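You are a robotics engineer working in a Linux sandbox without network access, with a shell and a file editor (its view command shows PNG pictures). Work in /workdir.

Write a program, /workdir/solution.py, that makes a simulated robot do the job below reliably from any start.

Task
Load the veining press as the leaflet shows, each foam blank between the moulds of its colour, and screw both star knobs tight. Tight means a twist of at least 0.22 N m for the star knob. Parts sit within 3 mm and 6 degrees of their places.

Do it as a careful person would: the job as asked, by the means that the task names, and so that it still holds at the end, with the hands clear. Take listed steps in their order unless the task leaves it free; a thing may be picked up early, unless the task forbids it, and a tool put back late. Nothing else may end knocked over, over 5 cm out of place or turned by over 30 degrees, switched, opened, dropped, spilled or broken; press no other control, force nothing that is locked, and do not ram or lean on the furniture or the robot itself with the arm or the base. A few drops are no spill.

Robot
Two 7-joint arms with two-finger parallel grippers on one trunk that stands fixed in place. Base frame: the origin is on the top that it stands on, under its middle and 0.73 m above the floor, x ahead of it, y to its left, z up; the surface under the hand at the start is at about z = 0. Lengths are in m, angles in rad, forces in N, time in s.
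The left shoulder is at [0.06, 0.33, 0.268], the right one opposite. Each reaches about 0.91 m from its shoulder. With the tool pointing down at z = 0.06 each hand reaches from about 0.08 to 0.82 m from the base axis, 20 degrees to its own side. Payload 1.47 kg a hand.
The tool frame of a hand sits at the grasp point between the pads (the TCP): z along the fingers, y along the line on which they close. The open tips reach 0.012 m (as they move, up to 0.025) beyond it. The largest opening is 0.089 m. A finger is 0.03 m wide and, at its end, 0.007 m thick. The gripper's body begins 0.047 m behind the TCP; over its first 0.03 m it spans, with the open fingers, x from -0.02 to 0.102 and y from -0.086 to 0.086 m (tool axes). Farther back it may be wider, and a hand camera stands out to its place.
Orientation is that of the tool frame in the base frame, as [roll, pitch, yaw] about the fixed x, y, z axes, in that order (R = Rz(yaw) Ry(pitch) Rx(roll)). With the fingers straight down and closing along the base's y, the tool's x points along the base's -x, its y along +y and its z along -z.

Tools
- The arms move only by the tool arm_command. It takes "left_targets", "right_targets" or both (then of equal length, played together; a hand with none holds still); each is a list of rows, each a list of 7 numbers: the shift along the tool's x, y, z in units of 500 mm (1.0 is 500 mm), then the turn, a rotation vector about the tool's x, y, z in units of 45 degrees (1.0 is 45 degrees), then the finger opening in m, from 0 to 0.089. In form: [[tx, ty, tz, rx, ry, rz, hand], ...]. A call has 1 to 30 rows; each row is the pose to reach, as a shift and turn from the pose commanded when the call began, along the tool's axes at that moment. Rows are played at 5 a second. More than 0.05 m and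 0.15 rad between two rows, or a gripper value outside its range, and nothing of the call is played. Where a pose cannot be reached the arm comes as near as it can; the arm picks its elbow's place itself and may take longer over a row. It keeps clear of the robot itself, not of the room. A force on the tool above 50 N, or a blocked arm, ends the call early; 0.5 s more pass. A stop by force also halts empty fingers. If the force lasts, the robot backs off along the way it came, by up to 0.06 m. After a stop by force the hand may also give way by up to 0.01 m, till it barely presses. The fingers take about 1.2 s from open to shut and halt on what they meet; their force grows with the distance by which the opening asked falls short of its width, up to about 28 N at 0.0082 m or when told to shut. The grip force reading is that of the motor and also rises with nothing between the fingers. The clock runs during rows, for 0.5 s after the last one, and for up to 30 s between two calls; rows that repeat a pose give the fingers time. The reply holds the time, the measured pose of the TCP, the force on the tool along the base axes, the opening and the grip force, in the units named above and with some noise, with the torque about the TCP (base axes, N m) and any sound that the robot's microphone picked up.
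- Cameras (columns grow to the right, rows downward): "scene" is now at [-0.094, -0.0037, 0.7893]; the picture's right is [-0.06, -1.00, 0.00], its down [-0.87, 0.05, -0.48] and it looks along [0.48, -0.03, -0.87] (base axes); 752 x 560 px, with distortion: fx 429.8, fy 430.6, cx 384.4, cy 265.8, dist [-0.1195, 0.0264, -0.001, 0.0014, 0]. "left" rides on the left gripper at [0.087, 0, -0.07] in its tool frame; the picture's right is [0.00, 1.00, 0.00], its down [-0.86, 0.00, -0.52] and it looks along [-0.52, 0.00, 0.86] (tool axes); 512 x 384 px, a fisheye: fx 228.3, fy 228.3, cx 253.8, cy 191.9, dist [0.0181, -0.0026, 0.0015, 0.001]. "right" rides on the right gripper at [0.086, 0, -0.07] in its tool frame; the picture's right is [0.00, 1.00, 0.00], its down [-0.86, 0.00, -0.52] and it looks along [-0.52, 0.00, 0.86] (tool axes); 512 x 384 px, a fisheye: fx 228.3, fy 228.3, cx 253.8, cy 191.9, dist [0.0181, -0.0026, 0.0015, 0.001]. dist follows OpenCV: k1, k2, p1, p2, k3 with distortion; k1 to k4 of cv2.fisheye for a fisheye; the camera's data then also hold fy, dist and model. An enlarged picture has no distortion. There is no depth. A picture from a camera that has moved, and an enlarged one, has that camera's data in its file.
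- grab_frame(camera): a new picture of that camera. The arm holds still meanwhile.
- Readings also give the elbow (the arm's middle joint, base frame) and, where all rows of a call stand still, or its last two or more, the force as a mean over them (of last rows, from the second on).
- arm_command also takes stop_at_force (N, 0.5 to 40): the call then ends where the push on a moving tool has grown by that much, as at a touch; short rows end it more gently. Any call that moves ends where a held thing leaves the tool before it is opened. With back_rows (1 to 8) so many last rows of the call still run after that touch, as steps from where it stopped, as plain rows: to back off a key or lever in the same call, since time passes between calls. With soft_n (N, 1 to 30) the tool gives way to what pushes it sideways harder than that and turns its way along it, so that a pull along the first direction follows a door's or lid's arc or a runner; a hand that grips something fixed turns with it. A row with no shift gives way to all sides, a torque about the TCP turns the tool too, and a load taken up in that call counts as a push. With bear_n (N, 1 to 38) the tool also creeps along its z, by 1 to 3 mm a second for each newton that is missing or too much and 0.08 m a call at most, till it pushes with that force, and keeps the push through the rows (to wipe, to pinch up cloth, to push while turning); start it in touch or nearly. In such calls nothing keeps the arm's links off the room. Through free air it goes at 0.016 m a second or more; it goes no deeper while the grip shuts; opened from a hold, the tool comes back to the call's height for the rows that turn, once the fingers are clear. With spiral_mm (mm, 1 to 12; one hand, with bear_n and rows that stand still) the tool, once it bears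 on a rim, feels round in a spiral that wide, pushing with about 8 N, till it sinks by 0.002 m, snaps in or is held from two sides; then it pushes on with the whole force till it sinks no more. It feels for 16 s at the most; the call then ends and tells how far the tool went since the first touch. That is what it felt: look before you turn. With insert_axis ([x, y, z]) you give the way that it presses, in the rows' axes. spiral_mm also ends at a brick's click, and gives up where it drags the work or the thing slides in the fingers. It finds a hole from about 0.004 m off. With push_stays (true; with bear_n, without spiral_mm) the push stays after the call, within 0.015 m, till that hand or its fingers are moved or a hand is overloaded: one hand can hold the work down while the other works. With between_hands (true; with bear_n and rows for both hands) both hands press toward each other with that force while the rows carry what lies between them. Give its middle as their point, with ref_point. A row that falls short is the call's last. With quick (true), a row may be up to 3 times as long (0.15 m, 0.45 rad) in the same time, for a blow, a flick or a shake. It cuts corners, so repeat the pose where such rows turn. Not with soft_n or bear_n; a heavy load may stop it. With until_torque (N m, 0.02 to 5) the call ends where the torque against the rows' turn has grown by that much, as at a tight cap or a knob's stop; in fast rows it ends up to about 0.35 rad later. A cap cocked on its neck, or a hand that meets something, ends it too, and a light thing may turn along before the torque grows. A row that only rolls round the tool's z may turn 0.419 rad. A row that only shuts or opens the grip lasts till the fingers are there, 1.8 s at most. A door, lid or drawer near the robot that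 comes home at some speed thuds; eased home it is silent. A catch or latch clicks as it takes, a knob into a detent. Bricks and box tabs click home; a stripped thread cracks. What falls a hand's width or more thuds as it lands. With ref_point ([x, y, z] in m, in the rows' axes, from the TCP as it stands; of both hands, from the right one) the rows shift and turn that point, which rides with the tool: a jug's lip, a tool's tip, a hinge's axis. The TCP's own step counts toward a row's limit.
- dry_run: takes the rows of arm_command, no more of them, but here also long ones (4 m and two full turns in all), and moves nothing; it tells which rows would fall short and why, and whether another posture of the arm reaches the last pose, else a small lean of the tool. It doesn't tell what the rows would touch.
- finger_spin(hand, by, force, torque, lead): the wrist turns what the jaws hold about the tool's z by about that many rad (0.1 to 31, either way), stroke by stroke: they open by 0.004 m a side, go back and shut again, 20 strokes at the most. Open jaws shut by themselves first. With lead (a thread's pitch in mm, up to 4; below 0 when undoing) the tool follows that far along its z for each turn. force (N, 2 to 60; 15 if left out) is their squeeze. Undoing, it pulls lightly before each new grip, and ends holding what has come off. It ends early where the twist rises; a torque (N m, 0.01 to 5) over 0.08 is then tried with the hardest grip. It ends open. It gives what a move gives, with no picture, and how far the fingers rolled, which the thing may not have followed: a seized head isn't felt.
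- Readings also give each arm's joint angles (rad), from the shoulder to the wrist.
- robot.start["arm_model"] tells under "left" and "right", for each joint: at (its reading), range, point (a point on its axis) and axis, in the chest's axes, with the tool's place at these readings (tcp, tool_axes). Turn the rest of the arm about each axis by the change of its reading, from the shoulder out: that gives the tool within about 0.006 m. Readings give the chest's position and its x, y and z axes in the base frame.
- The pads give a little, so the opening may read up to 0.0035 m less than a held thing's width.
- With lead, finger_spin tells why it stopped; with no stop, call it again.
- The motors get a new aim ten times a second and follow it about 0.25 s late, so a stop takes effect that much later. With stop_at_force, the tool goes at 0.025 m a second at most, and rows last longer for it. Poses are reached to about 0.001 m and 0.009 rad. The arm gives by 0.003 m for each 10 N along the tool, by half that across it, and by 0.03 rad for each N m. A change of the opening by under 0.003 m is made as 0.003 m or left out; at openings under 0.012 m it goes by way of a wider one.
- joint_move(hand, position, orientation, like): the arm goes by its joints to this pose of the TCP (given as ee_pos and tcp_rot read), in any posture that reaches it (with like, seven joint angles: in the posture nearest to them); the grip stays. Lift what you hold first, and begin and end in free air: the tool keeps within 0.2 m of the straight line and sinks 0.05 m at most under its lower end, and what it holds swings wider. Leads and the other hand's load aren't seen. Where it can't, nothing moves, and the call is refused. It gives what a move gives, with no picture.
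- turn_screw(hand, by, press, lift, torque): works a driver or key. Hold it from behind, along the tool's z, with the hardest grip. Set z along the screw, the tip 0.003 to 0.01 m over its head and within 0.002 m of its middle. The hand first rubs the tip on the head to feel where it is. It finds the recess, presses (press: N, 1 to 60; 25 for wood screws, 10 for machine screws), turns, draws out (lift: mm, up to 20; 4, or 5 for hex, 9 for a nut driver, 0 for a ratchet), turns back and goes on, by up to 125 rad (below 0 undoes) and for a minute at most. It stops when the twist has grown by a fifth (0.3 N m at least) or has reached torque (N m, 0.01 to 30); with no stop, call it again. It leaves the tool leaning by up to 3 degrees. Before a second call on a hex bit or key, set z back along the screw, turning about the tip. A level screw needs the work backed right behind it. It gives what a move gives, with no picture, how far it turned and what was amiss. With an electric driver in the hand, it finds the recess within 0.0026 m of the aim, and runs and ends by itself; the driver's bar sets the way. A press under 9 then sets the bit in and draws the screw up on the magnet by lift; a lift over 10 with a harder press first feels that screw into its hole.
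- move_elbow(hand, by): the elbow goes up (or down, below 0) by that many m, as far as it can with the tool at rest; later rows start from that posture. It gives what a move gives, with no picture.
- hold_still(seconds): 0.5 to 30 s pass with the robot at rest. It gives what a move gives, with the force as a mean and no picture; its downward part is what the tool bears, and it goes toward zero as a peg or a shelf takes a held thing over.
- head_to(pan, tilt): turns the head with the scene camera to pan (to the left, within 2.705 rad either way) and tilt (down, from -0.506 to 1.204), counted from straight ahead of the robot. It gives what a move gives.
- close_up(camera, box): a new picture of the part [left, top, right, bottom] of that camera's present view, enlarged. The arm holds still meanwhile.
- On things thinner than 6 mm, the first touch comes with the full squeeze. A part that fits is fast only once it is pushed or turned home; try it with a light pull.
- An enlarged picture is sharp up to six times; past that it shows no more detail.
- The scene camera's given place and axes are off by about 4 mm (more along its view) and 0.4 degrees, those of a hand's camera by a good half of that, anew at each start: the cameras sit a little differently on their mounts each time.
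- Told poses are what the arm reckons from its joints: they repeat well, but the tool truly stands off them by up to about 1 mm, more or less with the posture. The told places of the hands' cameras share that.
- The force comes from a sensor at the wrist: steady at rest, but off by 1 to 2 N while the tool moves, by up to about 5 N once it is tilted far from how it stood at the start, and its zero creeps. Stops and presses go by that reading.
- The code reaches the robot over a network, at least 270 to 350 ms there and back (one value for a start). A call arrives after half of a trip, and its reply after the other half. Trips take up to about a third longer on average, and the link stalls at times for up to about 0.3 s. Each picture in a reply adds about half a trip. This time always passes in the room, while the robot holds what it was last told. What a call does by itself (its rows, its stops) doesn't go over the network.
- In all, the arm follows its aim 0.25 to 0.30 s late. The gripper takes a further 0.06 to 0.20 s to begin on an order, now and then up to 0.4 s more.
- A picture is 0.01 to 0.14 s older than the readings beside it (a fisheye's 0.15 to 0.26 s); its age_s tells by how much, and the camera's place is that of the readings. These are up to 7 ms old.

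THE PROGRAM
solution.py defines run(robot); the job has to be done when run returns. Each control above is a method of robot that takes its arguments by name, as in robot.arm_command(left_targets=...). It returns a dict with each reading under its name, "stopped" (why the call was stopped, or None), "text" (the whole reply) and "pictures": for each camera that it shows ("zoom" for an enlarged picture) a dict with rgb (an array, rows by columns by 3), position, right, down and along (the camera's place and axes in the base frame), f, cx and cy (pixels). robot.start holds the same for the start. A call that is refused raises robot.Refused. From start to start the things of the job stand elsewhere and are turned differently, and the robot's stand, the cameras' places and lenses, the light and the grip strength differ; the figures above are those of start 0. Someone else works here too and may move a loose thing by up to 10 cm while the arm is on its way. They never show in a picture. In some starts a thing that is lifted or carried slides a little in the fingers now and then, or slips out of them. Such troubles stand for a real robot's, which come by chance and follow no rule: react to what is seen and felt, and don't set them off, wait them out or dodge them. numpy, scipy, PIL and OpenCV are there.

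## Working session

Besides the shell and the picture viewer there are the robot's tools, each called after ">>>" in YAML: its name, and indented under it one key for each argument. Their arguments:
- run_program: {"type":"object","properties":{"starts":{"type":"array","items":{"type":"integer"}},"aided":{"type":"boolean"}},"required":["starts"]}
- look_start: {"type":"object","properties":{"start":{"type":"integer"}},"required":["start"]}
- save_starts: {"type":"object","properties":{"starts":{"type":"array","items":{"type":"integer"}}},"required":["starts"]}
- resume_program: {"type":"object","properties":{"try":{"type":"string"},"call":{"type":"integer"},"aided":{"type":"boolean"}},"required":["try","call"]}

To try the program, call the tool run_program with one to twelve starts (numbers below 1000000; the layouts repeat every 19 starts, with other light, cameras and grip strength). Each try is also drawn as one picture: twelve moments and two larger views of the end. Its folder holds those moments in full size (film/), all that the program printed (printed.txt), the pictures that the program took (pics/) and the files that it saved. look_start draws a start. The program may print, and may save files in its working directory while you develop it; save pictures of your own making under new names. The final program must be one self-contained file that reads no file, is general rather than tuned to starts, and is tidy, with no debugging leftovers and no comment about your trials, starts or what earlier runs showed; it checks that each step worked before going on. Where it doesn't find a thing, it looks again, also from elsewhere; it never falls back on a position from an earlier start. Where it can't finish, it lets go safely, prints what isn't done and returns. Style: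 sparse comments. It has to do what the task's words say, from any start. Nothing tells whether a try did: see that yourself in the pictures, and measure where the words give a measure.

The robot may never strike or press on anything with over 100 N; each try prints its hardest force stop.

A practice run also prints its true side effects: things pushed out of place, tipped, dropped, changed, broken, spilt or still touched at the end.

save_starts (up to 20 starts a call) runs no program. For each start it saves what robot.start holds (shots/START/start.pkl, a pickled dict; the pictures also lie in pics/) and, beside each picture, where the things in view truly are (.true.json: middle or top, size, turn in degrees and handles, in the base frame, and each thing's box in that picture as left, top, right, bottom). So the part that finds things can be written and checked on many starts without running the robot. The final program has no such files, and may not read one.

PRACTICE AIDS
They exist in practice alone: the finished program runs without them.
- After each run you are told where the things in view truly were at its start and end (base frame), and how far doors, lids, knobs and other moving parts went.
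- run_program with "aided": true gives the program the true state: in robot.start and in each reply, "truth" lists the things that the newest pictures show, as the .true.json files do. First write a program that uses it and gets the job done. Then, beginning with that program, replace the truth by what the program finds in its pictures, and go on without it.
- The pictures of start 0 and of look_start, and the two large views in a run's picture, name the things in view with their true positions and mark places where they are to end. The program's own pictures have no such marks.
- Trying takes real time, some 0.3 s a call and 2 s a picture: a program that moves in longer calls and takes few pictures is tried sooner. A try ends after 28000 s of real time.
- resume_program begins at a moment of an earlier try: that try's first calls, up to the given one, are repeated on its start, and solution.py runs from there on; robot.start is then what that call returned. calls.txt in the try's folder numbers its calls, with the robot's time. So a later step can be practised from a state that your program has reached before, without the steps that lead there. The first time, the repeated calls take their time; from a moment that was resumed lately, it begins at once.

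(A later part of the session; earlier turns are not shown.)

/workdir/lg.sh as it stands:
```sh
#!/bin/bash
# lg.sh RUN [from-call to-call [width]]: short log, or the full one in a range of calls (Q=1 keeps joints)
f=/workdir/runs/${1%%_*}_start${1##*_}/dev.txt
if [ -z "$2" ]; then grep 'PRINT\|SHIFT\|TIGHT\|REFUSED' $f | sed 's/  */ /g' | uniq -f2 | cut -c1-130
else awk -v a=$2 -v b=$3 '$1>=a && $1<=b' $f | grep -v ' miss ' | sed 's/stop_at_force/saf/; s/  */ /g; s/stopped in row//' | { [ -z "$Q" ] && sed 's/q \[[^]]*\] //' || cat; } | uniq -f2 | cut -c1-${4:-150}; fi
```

>>> run_program:
  starts: [79,80,81,82,83,84,85,86,87,88,89,90]

```text
start 79: the program ran to its end; ended at 453 s after 248 calls; force stops 0; side effects: none; picture: runs/032_start79/film.png
truly, at the start (base frame, m): lower leaf mould middle [0.289, 0.255, 0.015], turned -90.0 degrees; leaf blank middle [0.289, 0.09, 0.017], turned -90.0 degrees; upper leaf mould middle [0.289, 0.17, 0.016], turned -90.0 degrees; stop sleeve middle [0.488, -0.292, 0.022], turned 18.0 degrees; thick washer middle [0.289, -0.355, 0.017], turned -90.0 degrees; lower petal mould middle [0.379, 0.268, 0.015], turned 14.0 degrees; petal blank middle [0.389, 0.09, 0.017], turned -90.0 degrees; upper petal mould middle [0.371, 0.151, 0.016], turned -4.0 degrees; stop sleeve middle [0.485, -0.414, 0.022], turned -170.0 degrees; thick washer middle [0.389, -0.355, 0.017], turned -90.0 degrees; press bar middle [0.459, -0.022, 0.022], turned -91.0 degrees; star knob middle [0.289, -0.44, 0.016], turned -90.0 degrees; star knob middle [0.389, -0.44, 0.016], turned -90.0 degrees; press leaflet middle [0.639, -0.1, 0.133], turned -90.0 degrees; press project board middle [0.374, -0.1, 0.009], turned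 -90.0 degrees; press base middle [0.334, -0.1, 0.046], turned -90.0 degrees
truly, at the end (base frame, m): lower leaf mould middle [0.334, -0.062, 0.027], turned -90.0 degrees; leaf blank middle [0.336, -0.063, 0.03], turned -89.0 degrees; upper leaf mould middle [0.289, 0.17, 0.016], turned -90.0 degrees; stop sleeve middle [0.488, -0.292, 0.022], turned 18.0 degrees; thick washer middle [0.289, -0.355, 0.017], turned -90.0 degrees; lower petal mould middle [0.333, -0.136, 0.027], turned -90.0 degrees; petal blank middle [0.334, -0.137, 0.03], turned 90.0 degrees; upper petal mould middle [0.37, 0.152, 0.016], turned -7.0 degrees; stop sleeve middle [0.485, -0.414, 0.022], turned -170.0 degrees; thick washer middle [0.389, -0.355, 0.017], turned -90.0 degrees; press bar middle [0.47, 0.157, 0.012], turned 96.0 degrees; star knob middle [0.289, -0.44, 0.016], turned -90.0 degrees; star knob middle [0.389, -0.44, 0.016], turned -90.0 degrees
BLANKS IN
calls 248 time 452.4 cpu 77

start 80: the program ran to its end; ended at 612 s after 312 calls; force stops 0; side effects: none; picture: runs/032_start80/film.png
truly, at the start (base frame, m): lower leaf mould middle [0.224, 0.458, 0.015], turned 149.0 degrees; leaf blank middle [0.239, 0.29, 0.017], turned -90.0 degrees; upper leaf mould middle [0.239, 0.37, 0.016], turned -90.0 degrees; stop sleeve middle [0.368, 0.013, 0.022], turned 103.0 degrees; thick washer middle [0.239, -0.155, 0.017], turned -90.0 degrees; lower petal mould middle [0.339, 0.455, 0.015], turned -90.0 degrees; petal blank middle [0.339, 0.29, 0.017], turned -90.0 degrees; upper petal mould middle [0.353, 0.37, 0.016], turned 130.0 degrees; stop sleeve middle [0.208, -0.196, 0.022], turned -169.0 degrees; thick washer middle [0.339,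 -0.155, 0.017], turned -90.0 degrees; press bar middle [0.429, 0.1, 0.022], turned -90.0 degrees; star knob middle [0.239, -0.24, 0.016], turned -90.0 degrees; star knob middle [0.356, -0.241, 0.016], turned -19.0 degrees; press leaflet middle [0.589, 0.1, 0.133], turned -90.0 degrees; press project board middle [0.324, 0.1, 0.009], turned -90.0 degrees; press base middle [0.284, 0.1, 0.046], turned -90.0 degrees
truly, at the end (base frame, m): lower leaf mould middle [0.285, 0.136, 0.027], turned -89.0 degrees; leaf blank middle [0.285, 0.136, 0.03], turned -90.0 degrees; upper leaf mould middle [0.239, 0.37, 0.016], turned -90.0 degrees; stop sleeve middle [0.368, 0.013, 0.022], turned 103.0 degrees; thick washer middle [0.239, -0.155, 0.017], turned -90.0 degrees; lower petal mould middle [0.286, 0.063, 0.027], turned -89.0 degrees; petal blank middle [0.285, 0.063, 0.03], turned -93.0 degrees; upper petal mould middle [0.353, 0.37, 0.016], turned 130.0 degrees; stop sleeve middle [0.208, -0.196, 0.022], turned -169.0 degrees; thick washer middle [0.339, -0.155, 0.017], turned -90.0 degrees; press bar middle [0.429, 0.1, 0.022], turned -90.0 degrees; star knob middle [0.239, -0.24, 0.016], turned -90.0 degrees; star knob middle [0.356, -0.241, 0.016], turned -19.0 degrees
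BLANKS IN
calls 312 time 612.4 cpu 102

start 81: the program ran to its end; ended at 403 s after 199 calls; force stops 0; side effects: none; picture: runs/032_start81/film.png
truly, at the start (base frame, m): lower leaf mould middle [0.239, 0.405, 0.015], turned -90.0 degrees; leaf blank middle [0.239, 0.24, 0.017], turned -90.0 degrees; upper leaf mould middle [0.239, 0.32, 0.016], turned -90.0 degrees; stop sleeve middle [0.389, -0.262, 0.022], turned -160.0 degrees; thick washer middle [0.239, -0.205, 0.017], turned -90.0 degrees; lower petal mould middle [0.339, 0.405, 0.015], turned -90.0 degrees; petal blank middle [0.339, 0.24, 0.017], turned -90.0 degrees; upper petal mould middle [0.355, 0.322, 0.016], turned 134.0 degrees; stop sleeve middle [0.197, -0.037, 0.022], turned -162.0 degrees; thick washer middle [0.339, -0.205, 0.017], turned -90.0 degrees; press bar middle [0.418, 0.013, 0.022], turned 81.0 degrees; star knob middle [0.239, -0.29, 0.016], turned -90.0 degrees; star knob middle [0.339, -0.29, 0.016], turned -90.0 degrees; press leaflet middle [0.596, 0.033, 0.133], turned -89.0 degrees; press project board middle [0.324, 0.05, 0.009], turned -90.0 degrees; press base middle [0.284, 0.05, 0.046], turned -90.0 degrees
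truly, at the end (base frame, m): lower leaf mould middle [0.285, 0.087, 0.027], turned -90.0 degrees; leaf blank middle [0.284, 0.086, 0.03], turned -92.0 degrees; upper leaf mould middle [0.239, 0.32, 0.016], turned -90.0 degrees; stop sleeve middle [0.389, -0.262, 0.022], turned -160.0 degrees; thick washer middle [0.239, -0.205, 0.017], turned -90.0 degrees; lower petal mould middle [0.284, 0.012, 0.027], turned -90.0 degrees; petal blank middle [0.285, 0.013, 0.03], turned -89.0 degrees; upper petal mould middle [0.355, 0.322, 0.016], turned 134.0 degrees; stop sleeve middle [0.197, -0.037, 0.022], turned -162.0 degrees; thick washer middle [0.339, -0.205, 0.017], turned -90.0 degrees; press bar middle [0.418, 0.013, 0.022], turned 81.0 degrees; star knob middle [0.239, -0.29, 0.016], turned -90.0 degrees; star knob middle [0.339, -0.29, 0.016], turned -90.0 degrees
BLANKS IN
calls 199 time 402.7 cpu 66

start 82: the program ran to its end; ended at 903 s after 482 calls; force stops 0; side effects: none; picture: runs/032_start82/film.png
truly, at the start (base frame, m): lower leaf mould middle [0.289, 0.455, 0.015], turned -90.0 degrees; leaf blank middle [0.289, 0.29, 0.017], turned -90.0 degrees; upper leaf mould middle [0.294, 0.379, 0.016], turned -23.0 degrees; stop sleeve middle [0.353, -0.13, 0.022], turned 79.0 degrees; thick washer middle [0.289, -0.155, 0.017], turned -90.0 degrees; lower petal mould middle [0.408, 0.447, 0.015], turned 17.0 degrees; petal blank middle [0.389, 0.29, 0.017], turned -90.0 degrees; upper petal mould middle [0.389, 0.37, 0.016], turned -90.0 degrees; stop sleeve middle [0.23, 0.206, 0.022], turned -150.0 degrees; thick washer middle [0.389, -0.155, 0.017], turned -90.0 degrees; press bar middle [0.223, 0.009, 0.012],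 turned -84.0 degrees; star knob middle [0.289, -0.24, 0.016], turned -90.0 degrees; star knob middle [0.389, -0.24, 0.016], turned -90.0 degrees; press base middle [0.334, 0.1, 0.046], turned -90.0 degrees; press project board middle [0.374, 0.1, 0.009], turned -90.0 degrees; press leaflet middle [0.639, 0.1, 0.133], turned -90.0 degrees
truly, at the end (base frame, m): lower leaf mould middle [0.333, 0.136, 0.027], turned -90.0 degrees; leaf blank middle [0.335, 0.137, 0.03], turned -92.0 degrees; upper leaf mould middle [0.294, 0.379, 0.016], turned -23.0 degrees; stop sleeve middle [0.353, -0.13, 0.022], turned 79.0 degrees; thick washer middle [0.289, -0.155, 0.017], turned -90.0 degrees; lower petal mould middle [0.335, 0.063, 0.027], turned -90.0 degrees; petal blank middle [0.336, 0.063, 0.03], turned 90.0 degrees; upper petal mould middle [0.389, 0.37, 0.016], turned -90.0 degrees; stop sleeve middle [0.23, 0.206, 0.022], turned -150.0 degrees; thick washer middle [0.389, -0.155, 0.017], turned -90.0 degrees; press bar middle [0.223, 0.009, 0.012], turned -84.0 degrees; star knob middle [0.289, -0.24, 0.016], turned -90.0 degrees; star knob middle [0.389, -0.24, 0.016], turned -90.0 degrees
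BLANKS IN
calls 482 time 902.8 cpu 140

start 83: the program ran to its end; ended at 676 s after 357 calls; force stops 0; side effects: none; picture: runs/032_start83/film.png
truly, at the start (base frame, m): lower leaf mould middle [0.289, 0.355, 0.015], turned -90.0 degrees; leaf blank middle [0.289, 0.19, 0.017], turned -90.0 degrees; upper leaf mould middle [0.271, 0.265, 0.016], turned 167.0 degrees; stop sleeve middle [0.256, -0.413, 0.016], turned 107.0 degrees; thick washer middle [0.289, -0.255, 0.017], turned -90.0 degrees; lower petal mould middle [0.389, 0.355, 0.015], turned -90.0 degrees; petal blank middle [0.389, 0.19, 0.017], turned -90.0 degrees; upper petal mould middle [0.403, 0.267, 0.016], turned -63.0 degrees; stop sleeve middle [0.438, -0.148, 0.022], turned 172.0 degrees; thick washer middle [0.389, -0.255, 0.017], turned -90.0 degrees; press bar middle [0.479, 0.0, 0.022], turned -90.0 degrees; star knob middle [0.289, -0.34, 0.016], turned -90.0 degrees; star knob middle [0.389, -0.34, 0.016], turned -90.0 degrees; press base middle [0.334, 0.0, 0.046], turned -90.0 degrees; press project board middle [0.374, 0.0, 0.009], turned -90.0 degrees; press leaflet middle [0.639, 0.0, 0.133], turned -90.0 degrees
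truly, at the end (base frame, m): lower leaf mould middle [0.334, 0.037, 0.027], turned -90.0 degrees; leaf blank middle [0.335, 0.037, 0.03], turned 91.0 degrees; upper leaf mould middle [0.271, 0.265, 0.016], turned 167.0 degrees; stop sleeve middle [0.256, -0.413, 0.016], turned 107.0 degrees; thick washer middle [0.289, -0.255, 0.017], turned -90.0 degrees; lower petal mould middle [0.334, -0.037, 0.027], turned -90.0 degrees; petal blank middle [0.336, -0.037, 0.034], turned 90.0 degrees; upper petal mould middle [0.403, 0.267, 0.016], turned -63.0 degrees; stop sleeve middle [0.438, -0.148, 0.022], turned 172.0 degrees; thick washer middle [0.389, -0.255, 0.017], turned -90.0 degrees; press bar middle [0.479, 0.0, 0.022], turned -90.0 degrees; star knob middle [0.289, -0.34, 0.016], turned -90.0 degrees; star knob middle [0.389, -0.34, 0.016], turned -90.0 degrees
BLANKS IN
calls 357 time 676.0 cpu 98

start 84: the program ran to its end; ended at 558 s after 279 calls; force stops 0; side effects: none; picture: runs/032_start84/film.png
truly, at the start (base frame, m): lower leaf mould middle [0.239, 0.455, 0.015], turned -90.0 degrees; leaf blank middle [0.239, 0.29, 0.017], turned -90.0 degrees; upper leaf mould middle [0.239, 0.37, 0.016], turned -90.0 degrees; stop sleeve middle [0.202, 0.067, 0.022], turned 48.0 degrees; thick washer middle [0.239, -0.155, 0.017], turned -90.0 degrees; lower petal mould middle [0.339, 0.455, 0.015], turned -90.0 degrees; petal blank middle [0.341, 0.287, 0.017], turned -93.0 degrees; upper petal mould middle [0.339, 0.37, 0.016], turned -90.0 degrees; stop sleeve middle [0.459, -0.182, 0.022], turned -84.0 degrees; thick washer middle [0.339, -0.155, 0.017], turned -90.0 degrees; press bar middle [0.383, 0.209, 0.023],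 turned -84.0 degrees; star knob middle [0.239, -0.257, 0.016], turned -139.0 degrees; star knob middle [0.339, -0.24, 0.016], turned -90.0 degrees; press leaflet middle [0.6, 0.104, 0.133], turned -91.0 degrees; press project board middle [0.324, 0.1, 0.009], turned -90.0 degrees; press base middle [0.284, 0.1, 0.046], turned -90.0 degrees
truly, at the end (base frame, m): lower leaf mould middle [0.283, 0.137, 0.027], turned -91.0 degrees; leaf blank middle [0.283, 0.138, 0.03], turned -91.0 degrees; upper leaf mould middle [0.239, 0.37, 0.016], turned -90.0 degrees; stop sleeve middle [0.202, 0.067, 0.022], turned 48.0 degrees; thick washer middle [0.239, -0.155, 0.017], turned -90.0 degrees; lower petal mould middle [0.281, 0.063, 0.027], turned -91.0 degrees; petal blank middle [0.281, 0.064, 0.03], turned -91.0 degrees; upper petal mould middle [0.339, 0.37, 0.016], turned -90.0 degrees; stop sleeve middle [0.459, -0.182, 0.022], turned -84.0 degrees; thick washer middle [0.339, -0.155, 0.017], turned -90.0 degrees; press bar middle [0.429, 0.337, 0.012], turned -90.0 degrees; star knob middle [0.239, -0.257, 0.016], turned -139.0 degrees; star knob middle [0.339, -0.24, 0.016], turned -90.0 degrees
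BLANKS IN
calls 279 time 557.8 cpu 72

start 85: the program ran to its end; ended at 1178 s after 556 calls; force stops 0; side effects: none; picture: runs/032_start85/film.png
truly, at the start (base frame, m): lower leaf mould middle [0.282, 0.295, 0.015], turned 87.0 degrees; leaf blank middle [0.289, 0.14, 0.017], turned -90.0 degrees; upper leaf mould middle [0.289, 0.22, 0.016], turned -90.0 degrees; stop sleeve middle [0.242, -0.283, 0.022], turned -126.0 degrees; thick washer middle [0.289, -0.305, 0.017], turned -90.0 degrees; lower petal mould middle [0.389, 0.305, 0.015], turned -90.0 degrees; petal blank middle [0.389, 0.14, 0.017], turned -90.0 degrees; upper petal mould middle [0.389, 0.22, 0.016], turned -90.0 degrees; stop sleeve middle [0.35, -0.229, 0.022], turned 33.0 degrees; thick washer middle [0.389, -0.305, 0.017], turned -90.0 degrees; press bar middle [0.467, -0.255, 0.012], turned -88.0 degrees; star knob middle [0.289, -0.39, 0.016], turned -90.0 degrees; star knob middle [0.376, -0.373, 0.016], turned -169.0 degrees; press base middle [0.334, -0.05, 0.046], turned -90.0 degrees; press project board middle [0.374, -0.05, 0.009], turned -90.0 degrees; press leaflet middle [0.639, -0.05, 0.133], turned -90.0 degrees
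truly, at the end (base frame, m): lower leaf mould middle [0.334, -0.013, 0.027], turned -89.0 degrees; leaf blank middle [0.334, -0.013, 0.03], turned -93.0 degrees; upper leaf mould middle [0.289, 0.22, 0.016], turned -90.0 degrees; stop sleeve middle [0.242, -0.283, 0.022], turned -126.0 degrees; thick washer middle [0.289, -0.305, 0.017], turned -90.0 degrees; lower petal mould middle [0.334, -0.086, 0.027], turned -90.0 degrees; petal blank middle [0.334, -0.086, 0.03], turned -91.0 degrees; upper petal mould middle [0.389, 0.22, 0.016], turned -90.0 degrees; stop sleeve middle [0.35, -0.229, 0.022], turned 33.0 degrees; thick washer middle [0.389, -0.305, 0.017], turned -90.0 degrees; press bar middle [0.467, -0.255, 0.012], turned -88.0 degrees; star knob middle [0.289, -0.39, 0.016], turned -90.0 degrees; star knob middle [0.376, -0.373, 0.016], turned -169.0 degrees
BLANKS IN
calls 556 time 1177.3 cpu 217

start 86: the program ran to its end; ended at 1672 s after 963 calls; force stops 0; side effects: none; picture: runs/032_start86/film.png
truly, at the start (base frame, m): lower leaf mould middle [0.289, 0.455, 0.015], turned -90.0 degrees; leaf blank middle [0.289, 0.29, 0.017], turned -90.0 degrees; upper leaf mould middle [0.289, 0.37, 0.016], turned -90.0 degrees; stop sleeve middle [0.217, 0.17, 0.022], turned 55.0 degrees; thick washer middle [0.289, -0.155, 0.017], turned -90.0 degrees; lower petal mould middle [0.394, 0.472, 0.015], turned -134.0 degrees; petal blank middle [0.389, 0.29, 0.017], turned -90.0 degrees; upper petal mould middle [0.389, 0.37, 0.016], turned -90.0 degrees; stop sleeve middle [0.517, -0.173, 0.022], turned -6.0 degrees; thick washer middle [0.389, -0.155, 0.017], turned -90.0 degrees; press bar middle [0.436, 0.015, 0.018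], turned 95.0 degrees; star knob middle [0.289, -0.24, 0.016], turned -90.0 degrees; star knob middle [0.389, -0.24, 0.016], turned -90.0 degrees; press leaflet middle [0.653, 0.105, 0.133], turned -90.0 degrees; press project board middle [0.374, 0.1, 0.009], turned -90.0 degrees; press base middle [0.334, 0.1, 0.046], turned -90.0 degrees
truly, at the end (base frame, m): lower leaf mould middle [0.335, 0.138, 0.027], turned -90.0 degrees; leaf blank middle [0.335, 0.165, 0.03], turned -29.0 degrees; upper leaf mould middle [0.289, 0.37, 0.016], turned -90.0 degrees; stop sleeve middle [0.217, 0.17, 0.022], turned 55.0 degrees; thick washer middle [0.289, -0.155, 0.017], turned -90.0 degrees; lower petal mould middle [0.334, 0.063, 0.027], turned -90.0 degrees; petal blank middle [0.389, 0.29, 0.017], turned -90.0 degrees; upper petal mould middle [0.389, 0.37, 0.016], turned -90.0 degrees; stop sleeve middle [0.517, -0.173, 0.022], turned -6.0 degrees; thick washer middle [0.389, -0.155, 0.017], turned -90.0 degrees; press bar middle [0.451, -0.162, 0.012], turned 90.0 degrees; star knob middle [0.289, -0.24, 0.016], turned -90.0 degrees; star knob middle [0.389, -0.24, 0.016], turned -90.0 degrees
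Gave up placing the leaf blank
calls 963 time 1672.0 cpu 295

start 87: the program ran to its end; ended at 467 s after 258 calls; force stops 0; side effects: none; picture: runs/032_start87/film.png
truly, at the start (base frame, m): lower leaf mould middle [0.289, 0.355, 0.015], turned -90.0 degrees; leaf blank middle [0.289, 0.19, 0.017], turned -90.0 degrees; upper leaf mould middle [0.289, 0.27, 0.016], turned -90.0 degrees; stop sleeve middle [0.342, -0.33, 0.022], turned 4.0 degrees; thick washer middle [0.289, -0.255, 0.017], turned -90.0 degrees; lower petal mould middle [0.385, 0.345, 0.015], turned 27.0 degrees; petal blank middle [0.389, 0.19, 0.017], turned -90.0 degrees; upper petal mould middle [0.389, 0.27, 0.016], turned -90.0 degrees; stop sleeve middle [0.363, 0.139, 0.022], turned 0.0 degrees; thick washer middle [0.389, -0.255, 0.017], turned -90.0 degrees; press bar middle [0.452, -0.094, 0.021], turned 82.0 degrees; star knob middle [0.288, -0.329, 0.016], turned -27.0 degrees; star knob middle [0.389, -0.34, 0.016], turned -90.0 degrees; press base middle [0.334, 0.0, 0.046], turned -90.0 degrees; press project board middle [0.374, 0.0, 0.009], turned -90.0 degrees; press leaflet middle [0.642, -0.001, 0.133], turned -90.0 degrees
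truly, at the end (base frame, m): lower leaf mould middle [0.333, 0.038, 0.027], turned -90.0 degrees; leaf blank middle [0.333, 0.037, 0.03], turned -91.0 degrees; upper leaf mould middle [0.289, 0.27, 0.016], turned -90.0 degrees; stop sleeve middle [0.342, -0.33, 0.022], turned 4.0 degrees; thick washer middle [0.289, -0.255, 0.017], turned -90.0 degrees; lower petal mould middle [0.334, -0.037, 0.027], turned -90.0 degrees; petal blank middle [0.335, -0.038, 0.03], turned -90.0 degrees; upper petal mould middle [0.389, 0.27, 0.016], turned -90.0 degrees; stop sleeve middle [0.363, 0.139, 0.022], turned 0.0 degrees; thick washer middle [0.389, -0.255, 0.017], turned -90.0 degrees; press bar middle [0.452, -0.094, 0.021], turned 82.0 degrees; star knob middle [0.288, -0.329, 0.016], turned -27.0 degrees; star knob middle [0.389, -0.34, 0.016], turned -90.0 degrees
BLANKS IN
calls 258 time 466.4 cpu 66

start 88: the program ran to its end; ended at 1812 s after 672 calls; force stops 0; side effects: none; picture: runs/032_start88/film.png
truly, at the start (base frame, m): lower leaf mould middle [0.225, 0.407, 0.015], turned 110.0 degrees; leaf blank middle [0.239, 0.24, 0.017], turned -90.0 degrees; upper leaf mould middle [0.239, 0.32, 0.016], turned -90.0 degrees; stop sleeve middle [0.236, -0.367, 0.016], turned -73.0 degrees; thick washer middle [0.239, -0.205, 0.017], turned -90.0 degrees; lower petal mould middle [0.339, 0.405, 0.015], turned -90.0 degrees; petal blank middle [0.339, 0.24, 0.017], turned -90.0 degrees; upper petal mould middle [0.339, 0.32, 0.016], turned -90.0 degrees; stop sleeve middle [0.189, -0.193, 0.022], turned 98.0 degrees; thick washer middle [0.339, -0.205, 0.017], turned -90.0 degrees; press bar middle [0.426, 0.366, 0.012], turned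 -92.0 degrees; star knob middle [0.224, -0.295, 0.016], turned 154.0 degrees; star knob middle [0.348, -0.278, 0.016], turned -139.0 degrees; press leaflet middle [0.589, 0.05, 0.133], turned -90.0 degrees; press base middle [0.284, 0.05, 0.046], turned -90.0 degrees; press project board middle [0.324, 0.05, 0.009], turned -90.0 degrees
truly, at the end (base frame, m): lower leaf mould middle [0.284, 0.087, 0.027], turned -90.0 degrees; leaf blank middle [0.285, 0.086, 0.03], turned -88.0 degrees; upper leaf mould middle [0.239, 0.32, 0.016], turned -90.0 degrees; stop sleeve middle [0.236, -0.367, 0.016], turned -73.0 degrees; thick washer middle [0.239, -0.205, 0.017], turned -90.0 degrees; lower petal mould middle [0.284, 0.012, 0.027], turned -90.0 degrees; petal blank middle [0.324, 0.051, 0.024], turned -116.0 degrees; upper petal mould middle [0.41, -0.115, 0.016], turned -30.0 degrees; stop sleeve middle [0.189, -0.193, 0.022], turned 98.0 degrees; thick washer middle [0.339, -0.205, 0.017], turned -90.0 degrees; press bar middle [0.426, 0.366, 0.012], turned -92.0 degrees; star knob middle [0.224, -0.295, 0.016], turned 154.0 degrees; star knob middle [0.348, -0.278, 0.016], turned -139.0 degrees
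Gave up placing the petal blank
calls 672 time 1811.4 cpu 872

start 89: the program ran to its end; ended at 373 s after 209 calls; force stops 0; side effects: none; picture: runs/032_start89/film.png
truly, at the start (base frame, m): lower leaf mould middle [0.289, 0.355, 0.015], turned -90.0 degrees; leaf blank middle [0.289, 0.19, 0.017], turned -90.0 degrees; upper leaf mould middle [0.289, 0.27, 0.016], turned -90.0 degrees; stop sleeve middle [0.249, 0.097, 0.022], turned 157.0 degrees; thick washer middle [0.289, -0.255, 0.017], turned -90.0 degrees; lower petal mould middle [0.392, 0.347, 0.015], turned -146.0 degrees; petal blank middle [0.389, 0.19, 0.017], turned -90.0 degrees; upper petal mould middle [0.389, 0.27, 0.016], turned -90.0 degrees; stop sleeve middle [0.405, -0.092, 0.022], turned -153.0 degrees; thick washer middle [0.389, -0.255, 0.017], turned -90.0 degrees; press bar middle [0.479, 0.0, 0.022], turned -90.0 degrees; star knob middle [0.277, -0.349, 0.016], turned -126.0 degrees; star knob middle [0.389, -0.34, 0.016], turned -90.0 degrees; press base middle [0.334, 0.0, 0.046], turned -90.0 degrees; press project board middle [0.374, 0.0, 0.009], turned -90.0 degrees; press leaflet middle [0.653, -0.013, 0.133], turned -90.0 degrees
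truly, at the end (base frame, m): lower leaf mould middle [0.335, 0.037, 0.027], turned -90.0 degrees; leaf blank middle [0.334, 0.038, 0.03], turned -88.0 degrees; upper leaf mould middle [0.289, 0.27, 0.016], turned -90.0 degrees; stop sleeve middle [0.249, 0.097, 0.022], turned 156.0 degrees; thick washer middle [0.289, -0.255, 0.017], turned -90.0 degrees; lower petal mould middle [0.334, -0.038, 0.027], turned -90.0 degrees; petal blank middle [0.334, -0.038, 0.03], turned 88.0 degrees; upper petal mould middle [0.389, 0.27, 0.016], turned -90.0 degrees; stop sleeve middle [0.405, -0.092, 0.022], turned -153.0 degrees; thick washer middle [0.389, -0.255, 0.017], turned -90.0 degrees; press bar middle [0.479, 0.0, 0.022], turned -90.0 degrees; star knob middle [0.277, -0.349, 0.016], turned -126.0 degrees; star knob middle [0.389, -0.34, 0.016], turned -90.0 degrees
BLANKS IN
calls 209 time 373.3 cpu 49

start 90: the program ran to its end; ended at 828 s after 364 calls; force stops 0; side effects: none; picture: runs/032_start90/film.png
truly, at the start (base frame, m): lower leaf mould middle [0.289, 0.405, 0.015], turned -90.0 degrees; leaf blank middle [0.289, 0.24, 0.017], turned -90.0 degrees; upper leaf mould middle [0.289, 0.32, 0.016], turned -90.0 degrees; stop sleeve middle [0.362, -0.161, 0.022], turned 145.0 degrees; thick washer middle [0.289, -0.205, 0.017], turned -90.0 degrees; lower petal mould middle [0.389, 0.405, 0.015], turned -90.0 degrees; petal blank middle [0.389, 0.24, 0.017], turned -90.0 degrees; upper petal mould middle [0.389, 0.32, 0.016], turned -90.0 degrees; stop sleeve middle [0.509, -0.207, 0.022], turned -109.0 degrees; thick washer middle [0.389, -0.205, 0.017], turned -90.0 degrees; press bar middle [0.448, 0.039, 0.021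], turned 85.0 degrees; star knob middle [0.289, -0.29, 0.016], turned -90.0 degrees; star knob middle [0.389, -0.29, 0.016], turned -90.0 degrees; press base middle [0.334, 0.05, 0.046], turned -90.0 degrees; press project board middle [0.374, 0.05, 0.009], turned -90.0 degrees; press leaflet middle [0.646, 0.033, 0.133], turned -89.0 degrees
truly, at the end (base frame, m): lower leaf mould middle [0.333, 0.087, 0.027], turned -90.0 degrees; leaf blank middle [0.335, 0.087, 0.03], turned -90.0 degrees; upper leaf mould middle [0.289, 0.32, 0.016], turned -90.0 degrees; stop sleeve middle [0.362, -0.161, 0.022], turned 145.0 degrees; thick washer middle [0.289, -0.205, 0.017], turned -90.0 degrees; lower petal mould middle [0.334, 0.013, 0.027], turned -90.0 degrees; petal blank middle [0.333, 0.012, 0.03], turned -94.0 degrees; upper petal mould middle [0.389, 0.32, 0.016], turned -90.0 degrees; stop sleeve middle [0.509, -0.207, 0.022], turned -109.0 degrees; thick washer middle [0.389, -0.205, 0.017], turned -90.0 degrees; press bar middle [0.448, 0.039, 0.021], turned 85.0 degrees; star knob middle [0.289, -0.29, 0.016], turned -90.0 degrees; star knob middle [0.389, -0.29, 0.016], turned -90.0 degrees
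BLANKS IN
calls 364 time 828.2 cpu 275
```

```bash
cd /workdir && python ev.py 032_83 032_86 032_88 | cut -c1-1500; grep -h " mould " runs/032_*/dev.txt | grep -o "blank \[.*" | tr -d '[]' | awk '{print int($2*10)/10, int($3*10)/10}' | sort | uniq -c | tr '\n' ';'; grep -h "audit" runs/032_*/dev.txt | awk '{print $NF}' | sort | uniq -c | tr '\n' ';'
```

```text
032_83 
  87DROPl (-49,91,9 y172 t24)miss pick.2 
  115DROPl (-48,59,8 y-118 t35)drag142 seat? seat? audit2 gone seat? seat? audit2 (-57,62,6 y-115 t25)miss seat? seat? audit2 (-51,52,7 y-92 t28)miss (-54,51,6 y-94 t27)pickL.0 
  217DROPl seat? seat? seat? seat? audit3 (54,190,10 y-0 t0)pick.0 
  239DROPp (49,24,10 y28 t25)miss (53,26,9 y36 t22)miss (54,25,8 y34 t20)pick.2 slip (-5,-54,30 y-8 t0)pickL.2 
  308DROPp (2,-49,30 y2 t0)pick.2 seat? seat? seat? seat? seat? audit4
032_86 
  87DROPl (-7,59,30 y1 t0)miss gone PICK barL.2 slip lost lost lost lost lost lost lost lost lost lost lost lost lost lost lost lost lost lost lost lost lost lost lost lost lost lost lost lost
032_88 
  88DROPl (-17,80,13 y-0 t1)pickL.4 
  107DROPl (5,38,28 y1 t15)nudge seat? seat? seat? seat? audit3 (55,190,10 y-0 t0)pick.0 
  149DROPp seat? seat? seat? audit3 (69,43,-0 y2 t0)pick.2 
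  171DROPp gone gone seat? seat? seat? audit3 PICK upper petal mouldL.0 gone seat? seat? seat? audit3 PICK upper petal mouldL.0 gone seat? seat? seat? audit3 gone lost gone gone seat? seat? seat? audit3 gone seat? seat? seat? audit3 gone lost gone seat? seat? seat? seat? audit3 gone gone lost seat? seat? seat? audit3 gone (1,-40,23 y-0 t9)cant nudge557 gone seat? seat? seat? audit3 gone seat? seat? seat? audit3 gone seat? seat? seat? audit3 gone
      4 0.9 0.5;      1 0.9 0.6;      4 0.9 0.8;      1 1 0.8;      3 0;      6 1;      7 2;     40 3;     10 4;
```

```bash
cd /workdir && ./lg.sh 032_86 87 140 170 | grep -v "veins\| \. \|gather" | head -40; echo; ./lg.sh 032_88 171 215 170 | grep -v "veins\| \. \|gather" | head -40; cat rp.py | cut -c1-220
```

```text
 87 168.2 SHIFT DROP leaf blank 0.89 [-12. 61. 134.]
 88 169.7 PRINT placing the leaf blank: the leaf blank slipped out
 88 169.7 MARK regroup 
 88 169.7 MARK advance 
 92 175.3 base [333.96 98.85 5.72] r[ 0. 0. -0.34]
 92 175.3 SEAT leaf blank None
 94 177.7 scrutinize leaf blank 0.96 [326.77 157.81 35.53] r[-27. 14.45 28.87]
 94 177.7 MARK advance 
 98 183.0 inspect leaf blank True [326.84 158.11 35.84] r[-0. -0. 23.71]
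 101 185.9 inspect leaf blank True [326.86 157.72 35.84] r[ 0. -0. 25.14]
 106 198.9 PRINT placing the leaf blank: the fingers missed the leaf blank
 106 198.9 MARK regroup 
 107 200.7 MARK advance 
 110 202.5 scrutinize leaf blank 0.68 [335.22 168.39 45.13] r[ 593.62 -122.85 390.84]
 110 202.5 inspect leaf blank False [326.86 157.72 35.84] r[ 0. -0. 25.14]
 110 202.5 PRINT placing the leaf blank: the leaf blank is not where it was
 110 202.5 MARK regroup 
 110 202.5 MARK advance 
 113 206.1 base [333.85 98.59 5.78] r[ 0. 0. -1.22]
 113 206.1 SEAT leaf blank None
 115 208.5 scrutinize leaf blank 0.77 [333.23 162.22 28.87] r[ 655.11 -255.49 528.79]
 119 214.3 scrutinize leaf blank 0.0 False
 121 218.9 scrutinize leaf blank 0.96 [288.55 369.12 24.93] r[-374.75 -41.45 -8.66]
 125 225.3 scrutinize leaf blank 0.78 [330.76 143.4 49.89] r[-819.3 -586.03 15.05]
 127 230.0 scrutinize leaf blank 0.74 [333.56 163.72 28.02] r[ 919.91 558.43 -162.32]
 140 252.9 base [333.68 98.71 5.97] r[ 0. 0. -0.89]
 140 252.9 SEAT leaf blank None

 171 315.0 SHIFT DROP petal blank 0.66 [ 46. -10. 135.]
 172 316.6 PRINT placing the petal blank: the petal blank slipped out
 172 316.6 MARK regroup 
 172 316.6 MARK advance 
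 174 317.9 scrutinize petal blank 0.89 [323.71 52. 24.88] r[-281.14 874.44 -546.5 ]
 174 317.9 scrutinize petal blank 0.9 [323.71 52.01 24.87] r[-281.26 874.15 -547.39]
 174 317.9 scrutinize petal blank 0.9 [294.55 15.68 56.61] r[-58.66 909.12 -23.11]
 174 317.9 MARK advance 
 179 332.4 scrutinize petal blank 0.0 False
 179 332.4 inspect petal blank False [294.55 15.68 56.61] r[-58.66 909.12 -23.11]
 179 332.4 PRINT placing the petal blank: the petal blank is not where it was
 179 332.4 MARK regroup 
 179 332.4 MARK advance 
 183 342.0 base [284.58 51.09 6.35] r[ 0. 0. -3.92]
 183 342.0 SEAT petal blank None
 185 344.1 scrutinize petal blank 0.84 [323.96 52.03 25.46] r[-294.72 873.86 -539.21]
 185 344.1 scrutinize petal blank 0.91 [291.08 17.25 53.62] r[-253.72 647.55 -8.33]
 185 344.1 scrutinize petal blank 0.7 [324.44 51.57 27.71] r[-238.38 924.26 -481.08]
 185 344.1 scrutinize petal blank 0.91 [291.07 17.24 53.6 ] r[-253.7 646.36 -8.09]
 185 344.1 scrutinize petal blank 0.84 [323.48 52.09 21.95] r[-255.22 839.72 -592.79]
 185 344.1 scrutinize petal blank 0.91 [291.07 17.25 53.63] r[-254.63 645.82 -8.32]
 185 344.1 scrutinize petal blank 0.88 [323.89 52.03 25.09] r[-285.46 869.44 -549.08]
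 185 344.1 scrutinize petal blank 0.84 [290.41 17.03 52.24] r[-296.38 568.18 5.1 ]
 189 364.8 scrutinize petal blank 0.82 [273.73 12.78 56.49] r[-137.99 -914.68 -71.9 ]
 189 364.8 MARK advance 
 193 373.8 scrutinize petal blank 0.0 False
 193 373.8 inspect petal blank False [273.73 12.78 56.49] r[-137.99 -914.68 -71.9 ]
 193 373.8 PRINT placing the petal blank: the petal blank is not where it was
 193 373.8 MARK regroup 
 193 373.8 MARK advance 
 196 379.8 base [284.43 51.24 5.97] r[ 0. 0. -3.42]
 196 379.8 SEAT petal blank None
 198 382.6 scrutinize petal blank 0.81 [324.05 51.25 25.85] r[-276.57 880.77 -519.61]
 198 382.6 scrutinize petal blank 0.84 [324.02 51.32 25.81] r[-281.03 876.35 -529.63]
 198 382.6 scrutinize petal blank 0.85 [286.5 12.3 34.53] r[-77.25 -3.64 31.05]
 198 382.6 scrutinize petal blank 0.88 [287.59 12.44 39.94] r[-304.23 -64.09 25.08]
 198 382.6 scrutinize petal blank 0.77 [323.81 51.28 24.96] r[-243.73 863.92 -580.66]
 198 382.6 scrutinize petal blank 0.84 [324.05 51.26 26.02] r[-280.91 879.18 -524.78]
 198 382.6 scrutinize petal blank 0.89 [286.58 12.35 34.68] r[-109.89 3.75 38.24]
 198 382.6 scrutinize petal blank 0.69 [282.96 14.07 38.18] r[ -3.49 794.22 -3.88]
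"""offline helpers: load a try's record and pictures"""
from tv import *
import pickle,os
def rundir(r): a,b=r.split('_'); return f'/workdir/runs/{a}_start{b}'
def load(r):
    d=rundir(r); start,rec=pickle.load(open(d+'/rec.pkl','rb'))
    zs=sorted(glob.glob(d+'/pics/*_zoom.png'),key=lambda p:int(os.path.basename(p).split('_')[0])); k=0; files={}
    for i,(n,a,rep) in enumerate(rec):
        if n=='close_up' and isinstance(rep,dict): files[i+1]=zs[k]; k+=1
    return start,rec,files
class Refused(Exception): pass
class End(BaseException): pass
class Replay:
    Refused=Refused
    def __init__(s,r,upto=10**9):
        s.start,s.rec,s.files=load(r); s.n=0; s.upto=upto
    def __getattr__(s,name):
        def f(**k):
            if s.n>=min(len(s.rec),s.upto): raise End
            n,a,rep=s.rec[s.n]; s.n+=1
            if n!=name: print('DIVERGED at',s.n,n,name); raise End
            if isinstance(rep,str): raise Refused(rep)
            if n=='close_up': rep['pictures']['zoom']['rgb']=cv2.imread(s.files[s.n])[:,:,::-1].copy()
            return rep
        return f
def pics(r,calls,cols=3,size=420,out='/tmp/o.png'):
    _,_,files=load(r); ims=[]
    for c in calls:
        if c in files:
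            im=cv2.imread(files[c]); im=cv2.resize(im,(size,size*im.shape[0]//im.shape[1]),interpolation=cv2.INTER_AREA); im=cv2.copyMakeBorder(im,0,size-im.shape[0],0,0,0)
            cv2.putText(im,str(c),(4,18),0,0.6,(0,255,255),2); ims.append(im)
    tile(ims,cols,out)
def tile(ims,cols=3,out='/tmp/o.png'):
    ims=ims+[np.zeros_like(ims[0])]*(-len(ims)%cols)
    cv2.imwrite(out,np.vstack([np.hstack(ims[i:i+cols]) for i in range(0,len(ims),cols)]))
def state(r,call):
    R=Replay(r); job=Job(R); st=pickle.load(open(rundir(r)+'/states.pkl','rb'))[call]
    for n,a,rep in R.rec[:call]:
        if isinstance(rep,dict): job.rig.state.update(rep)
    src=open('/workdir/devlog.py').read(); ns=dict(globals()); exec(src[src.index('def restore'):src.index('def marked')],ns)
    ns['restore'](job,st); R.n=call
    return job
def at(r,mark,call):
    """job with the state of a mark, its readings brought up to a call, the replay set to go on from there"""
    job=state(r,mark); R=job.rig.robot
    for n,a,rep in R.rec[mark:call]:
        if isinstance(rep,dict): job.rig.state.update(rep)
    R.n=call
    for a in job.rig.arms.values(): a.aim=a.tool
    return job
class Book:
    """the pictures of a try as Shots, and the poses in its log"""
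    def __init__(s,r):
        s.start,s.rec,s.files=load(r); s.states=pickle.load(open(rundir(r)+'/states.pkl','rb')); s.last=s.states[max(s.states)]; s.lines=open(rundir(r)+'/dev.txt').read().splitlines()
    def shot(s,call):
        n,a,rep=s.rec[call-1]; cam=a['camera']; pic={**rep['pictures']['zoom'],'rgb':cv2.imread(s.files[call])[:,:,::-1].copy()}
        if cam=='scene': return Shot(pic,s.last['scene'],s.last['casts'][cam])
        st=next(r for _,_,r in s.rec[call-1::-1] if isinstance(r,dict) and cam+'_ee_pos' in r)
        tool=pose(st[cam+'_ee_pos'],Rotation.from_euler('xyz',st[cam+'_tcp_rot']).as_matrix())
        return Shot(pic,tool@s.last['arms'][cam][0]@inverse(tool),s.last['casts'][cam],[x.at(tool) for x in hand_solids(st[cam+'_gripper_width'])])
    def poses(s,word):
        import re
        for l in s.lines:
            m=re.match(r' *(\d+) +[\d.]+ '+word+r' ([a-z ]+?) (\S+) \[([^]]*)\] r\[([^]]*)\]',l)
            if m: yield int(m[1]),m[2],m[3],pose(np.array(m[4].split(),float)*MM,spin(np.array(m[5].split(),float)*MM))
if __name__=='__main__':
    cs=[]
    for a in sys.argv[2:]:
        cs+=list(range(int(a.split('-')[0]),int(a.split('-')[-1])+1))
    pics(sys.argv[1],cs)
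```

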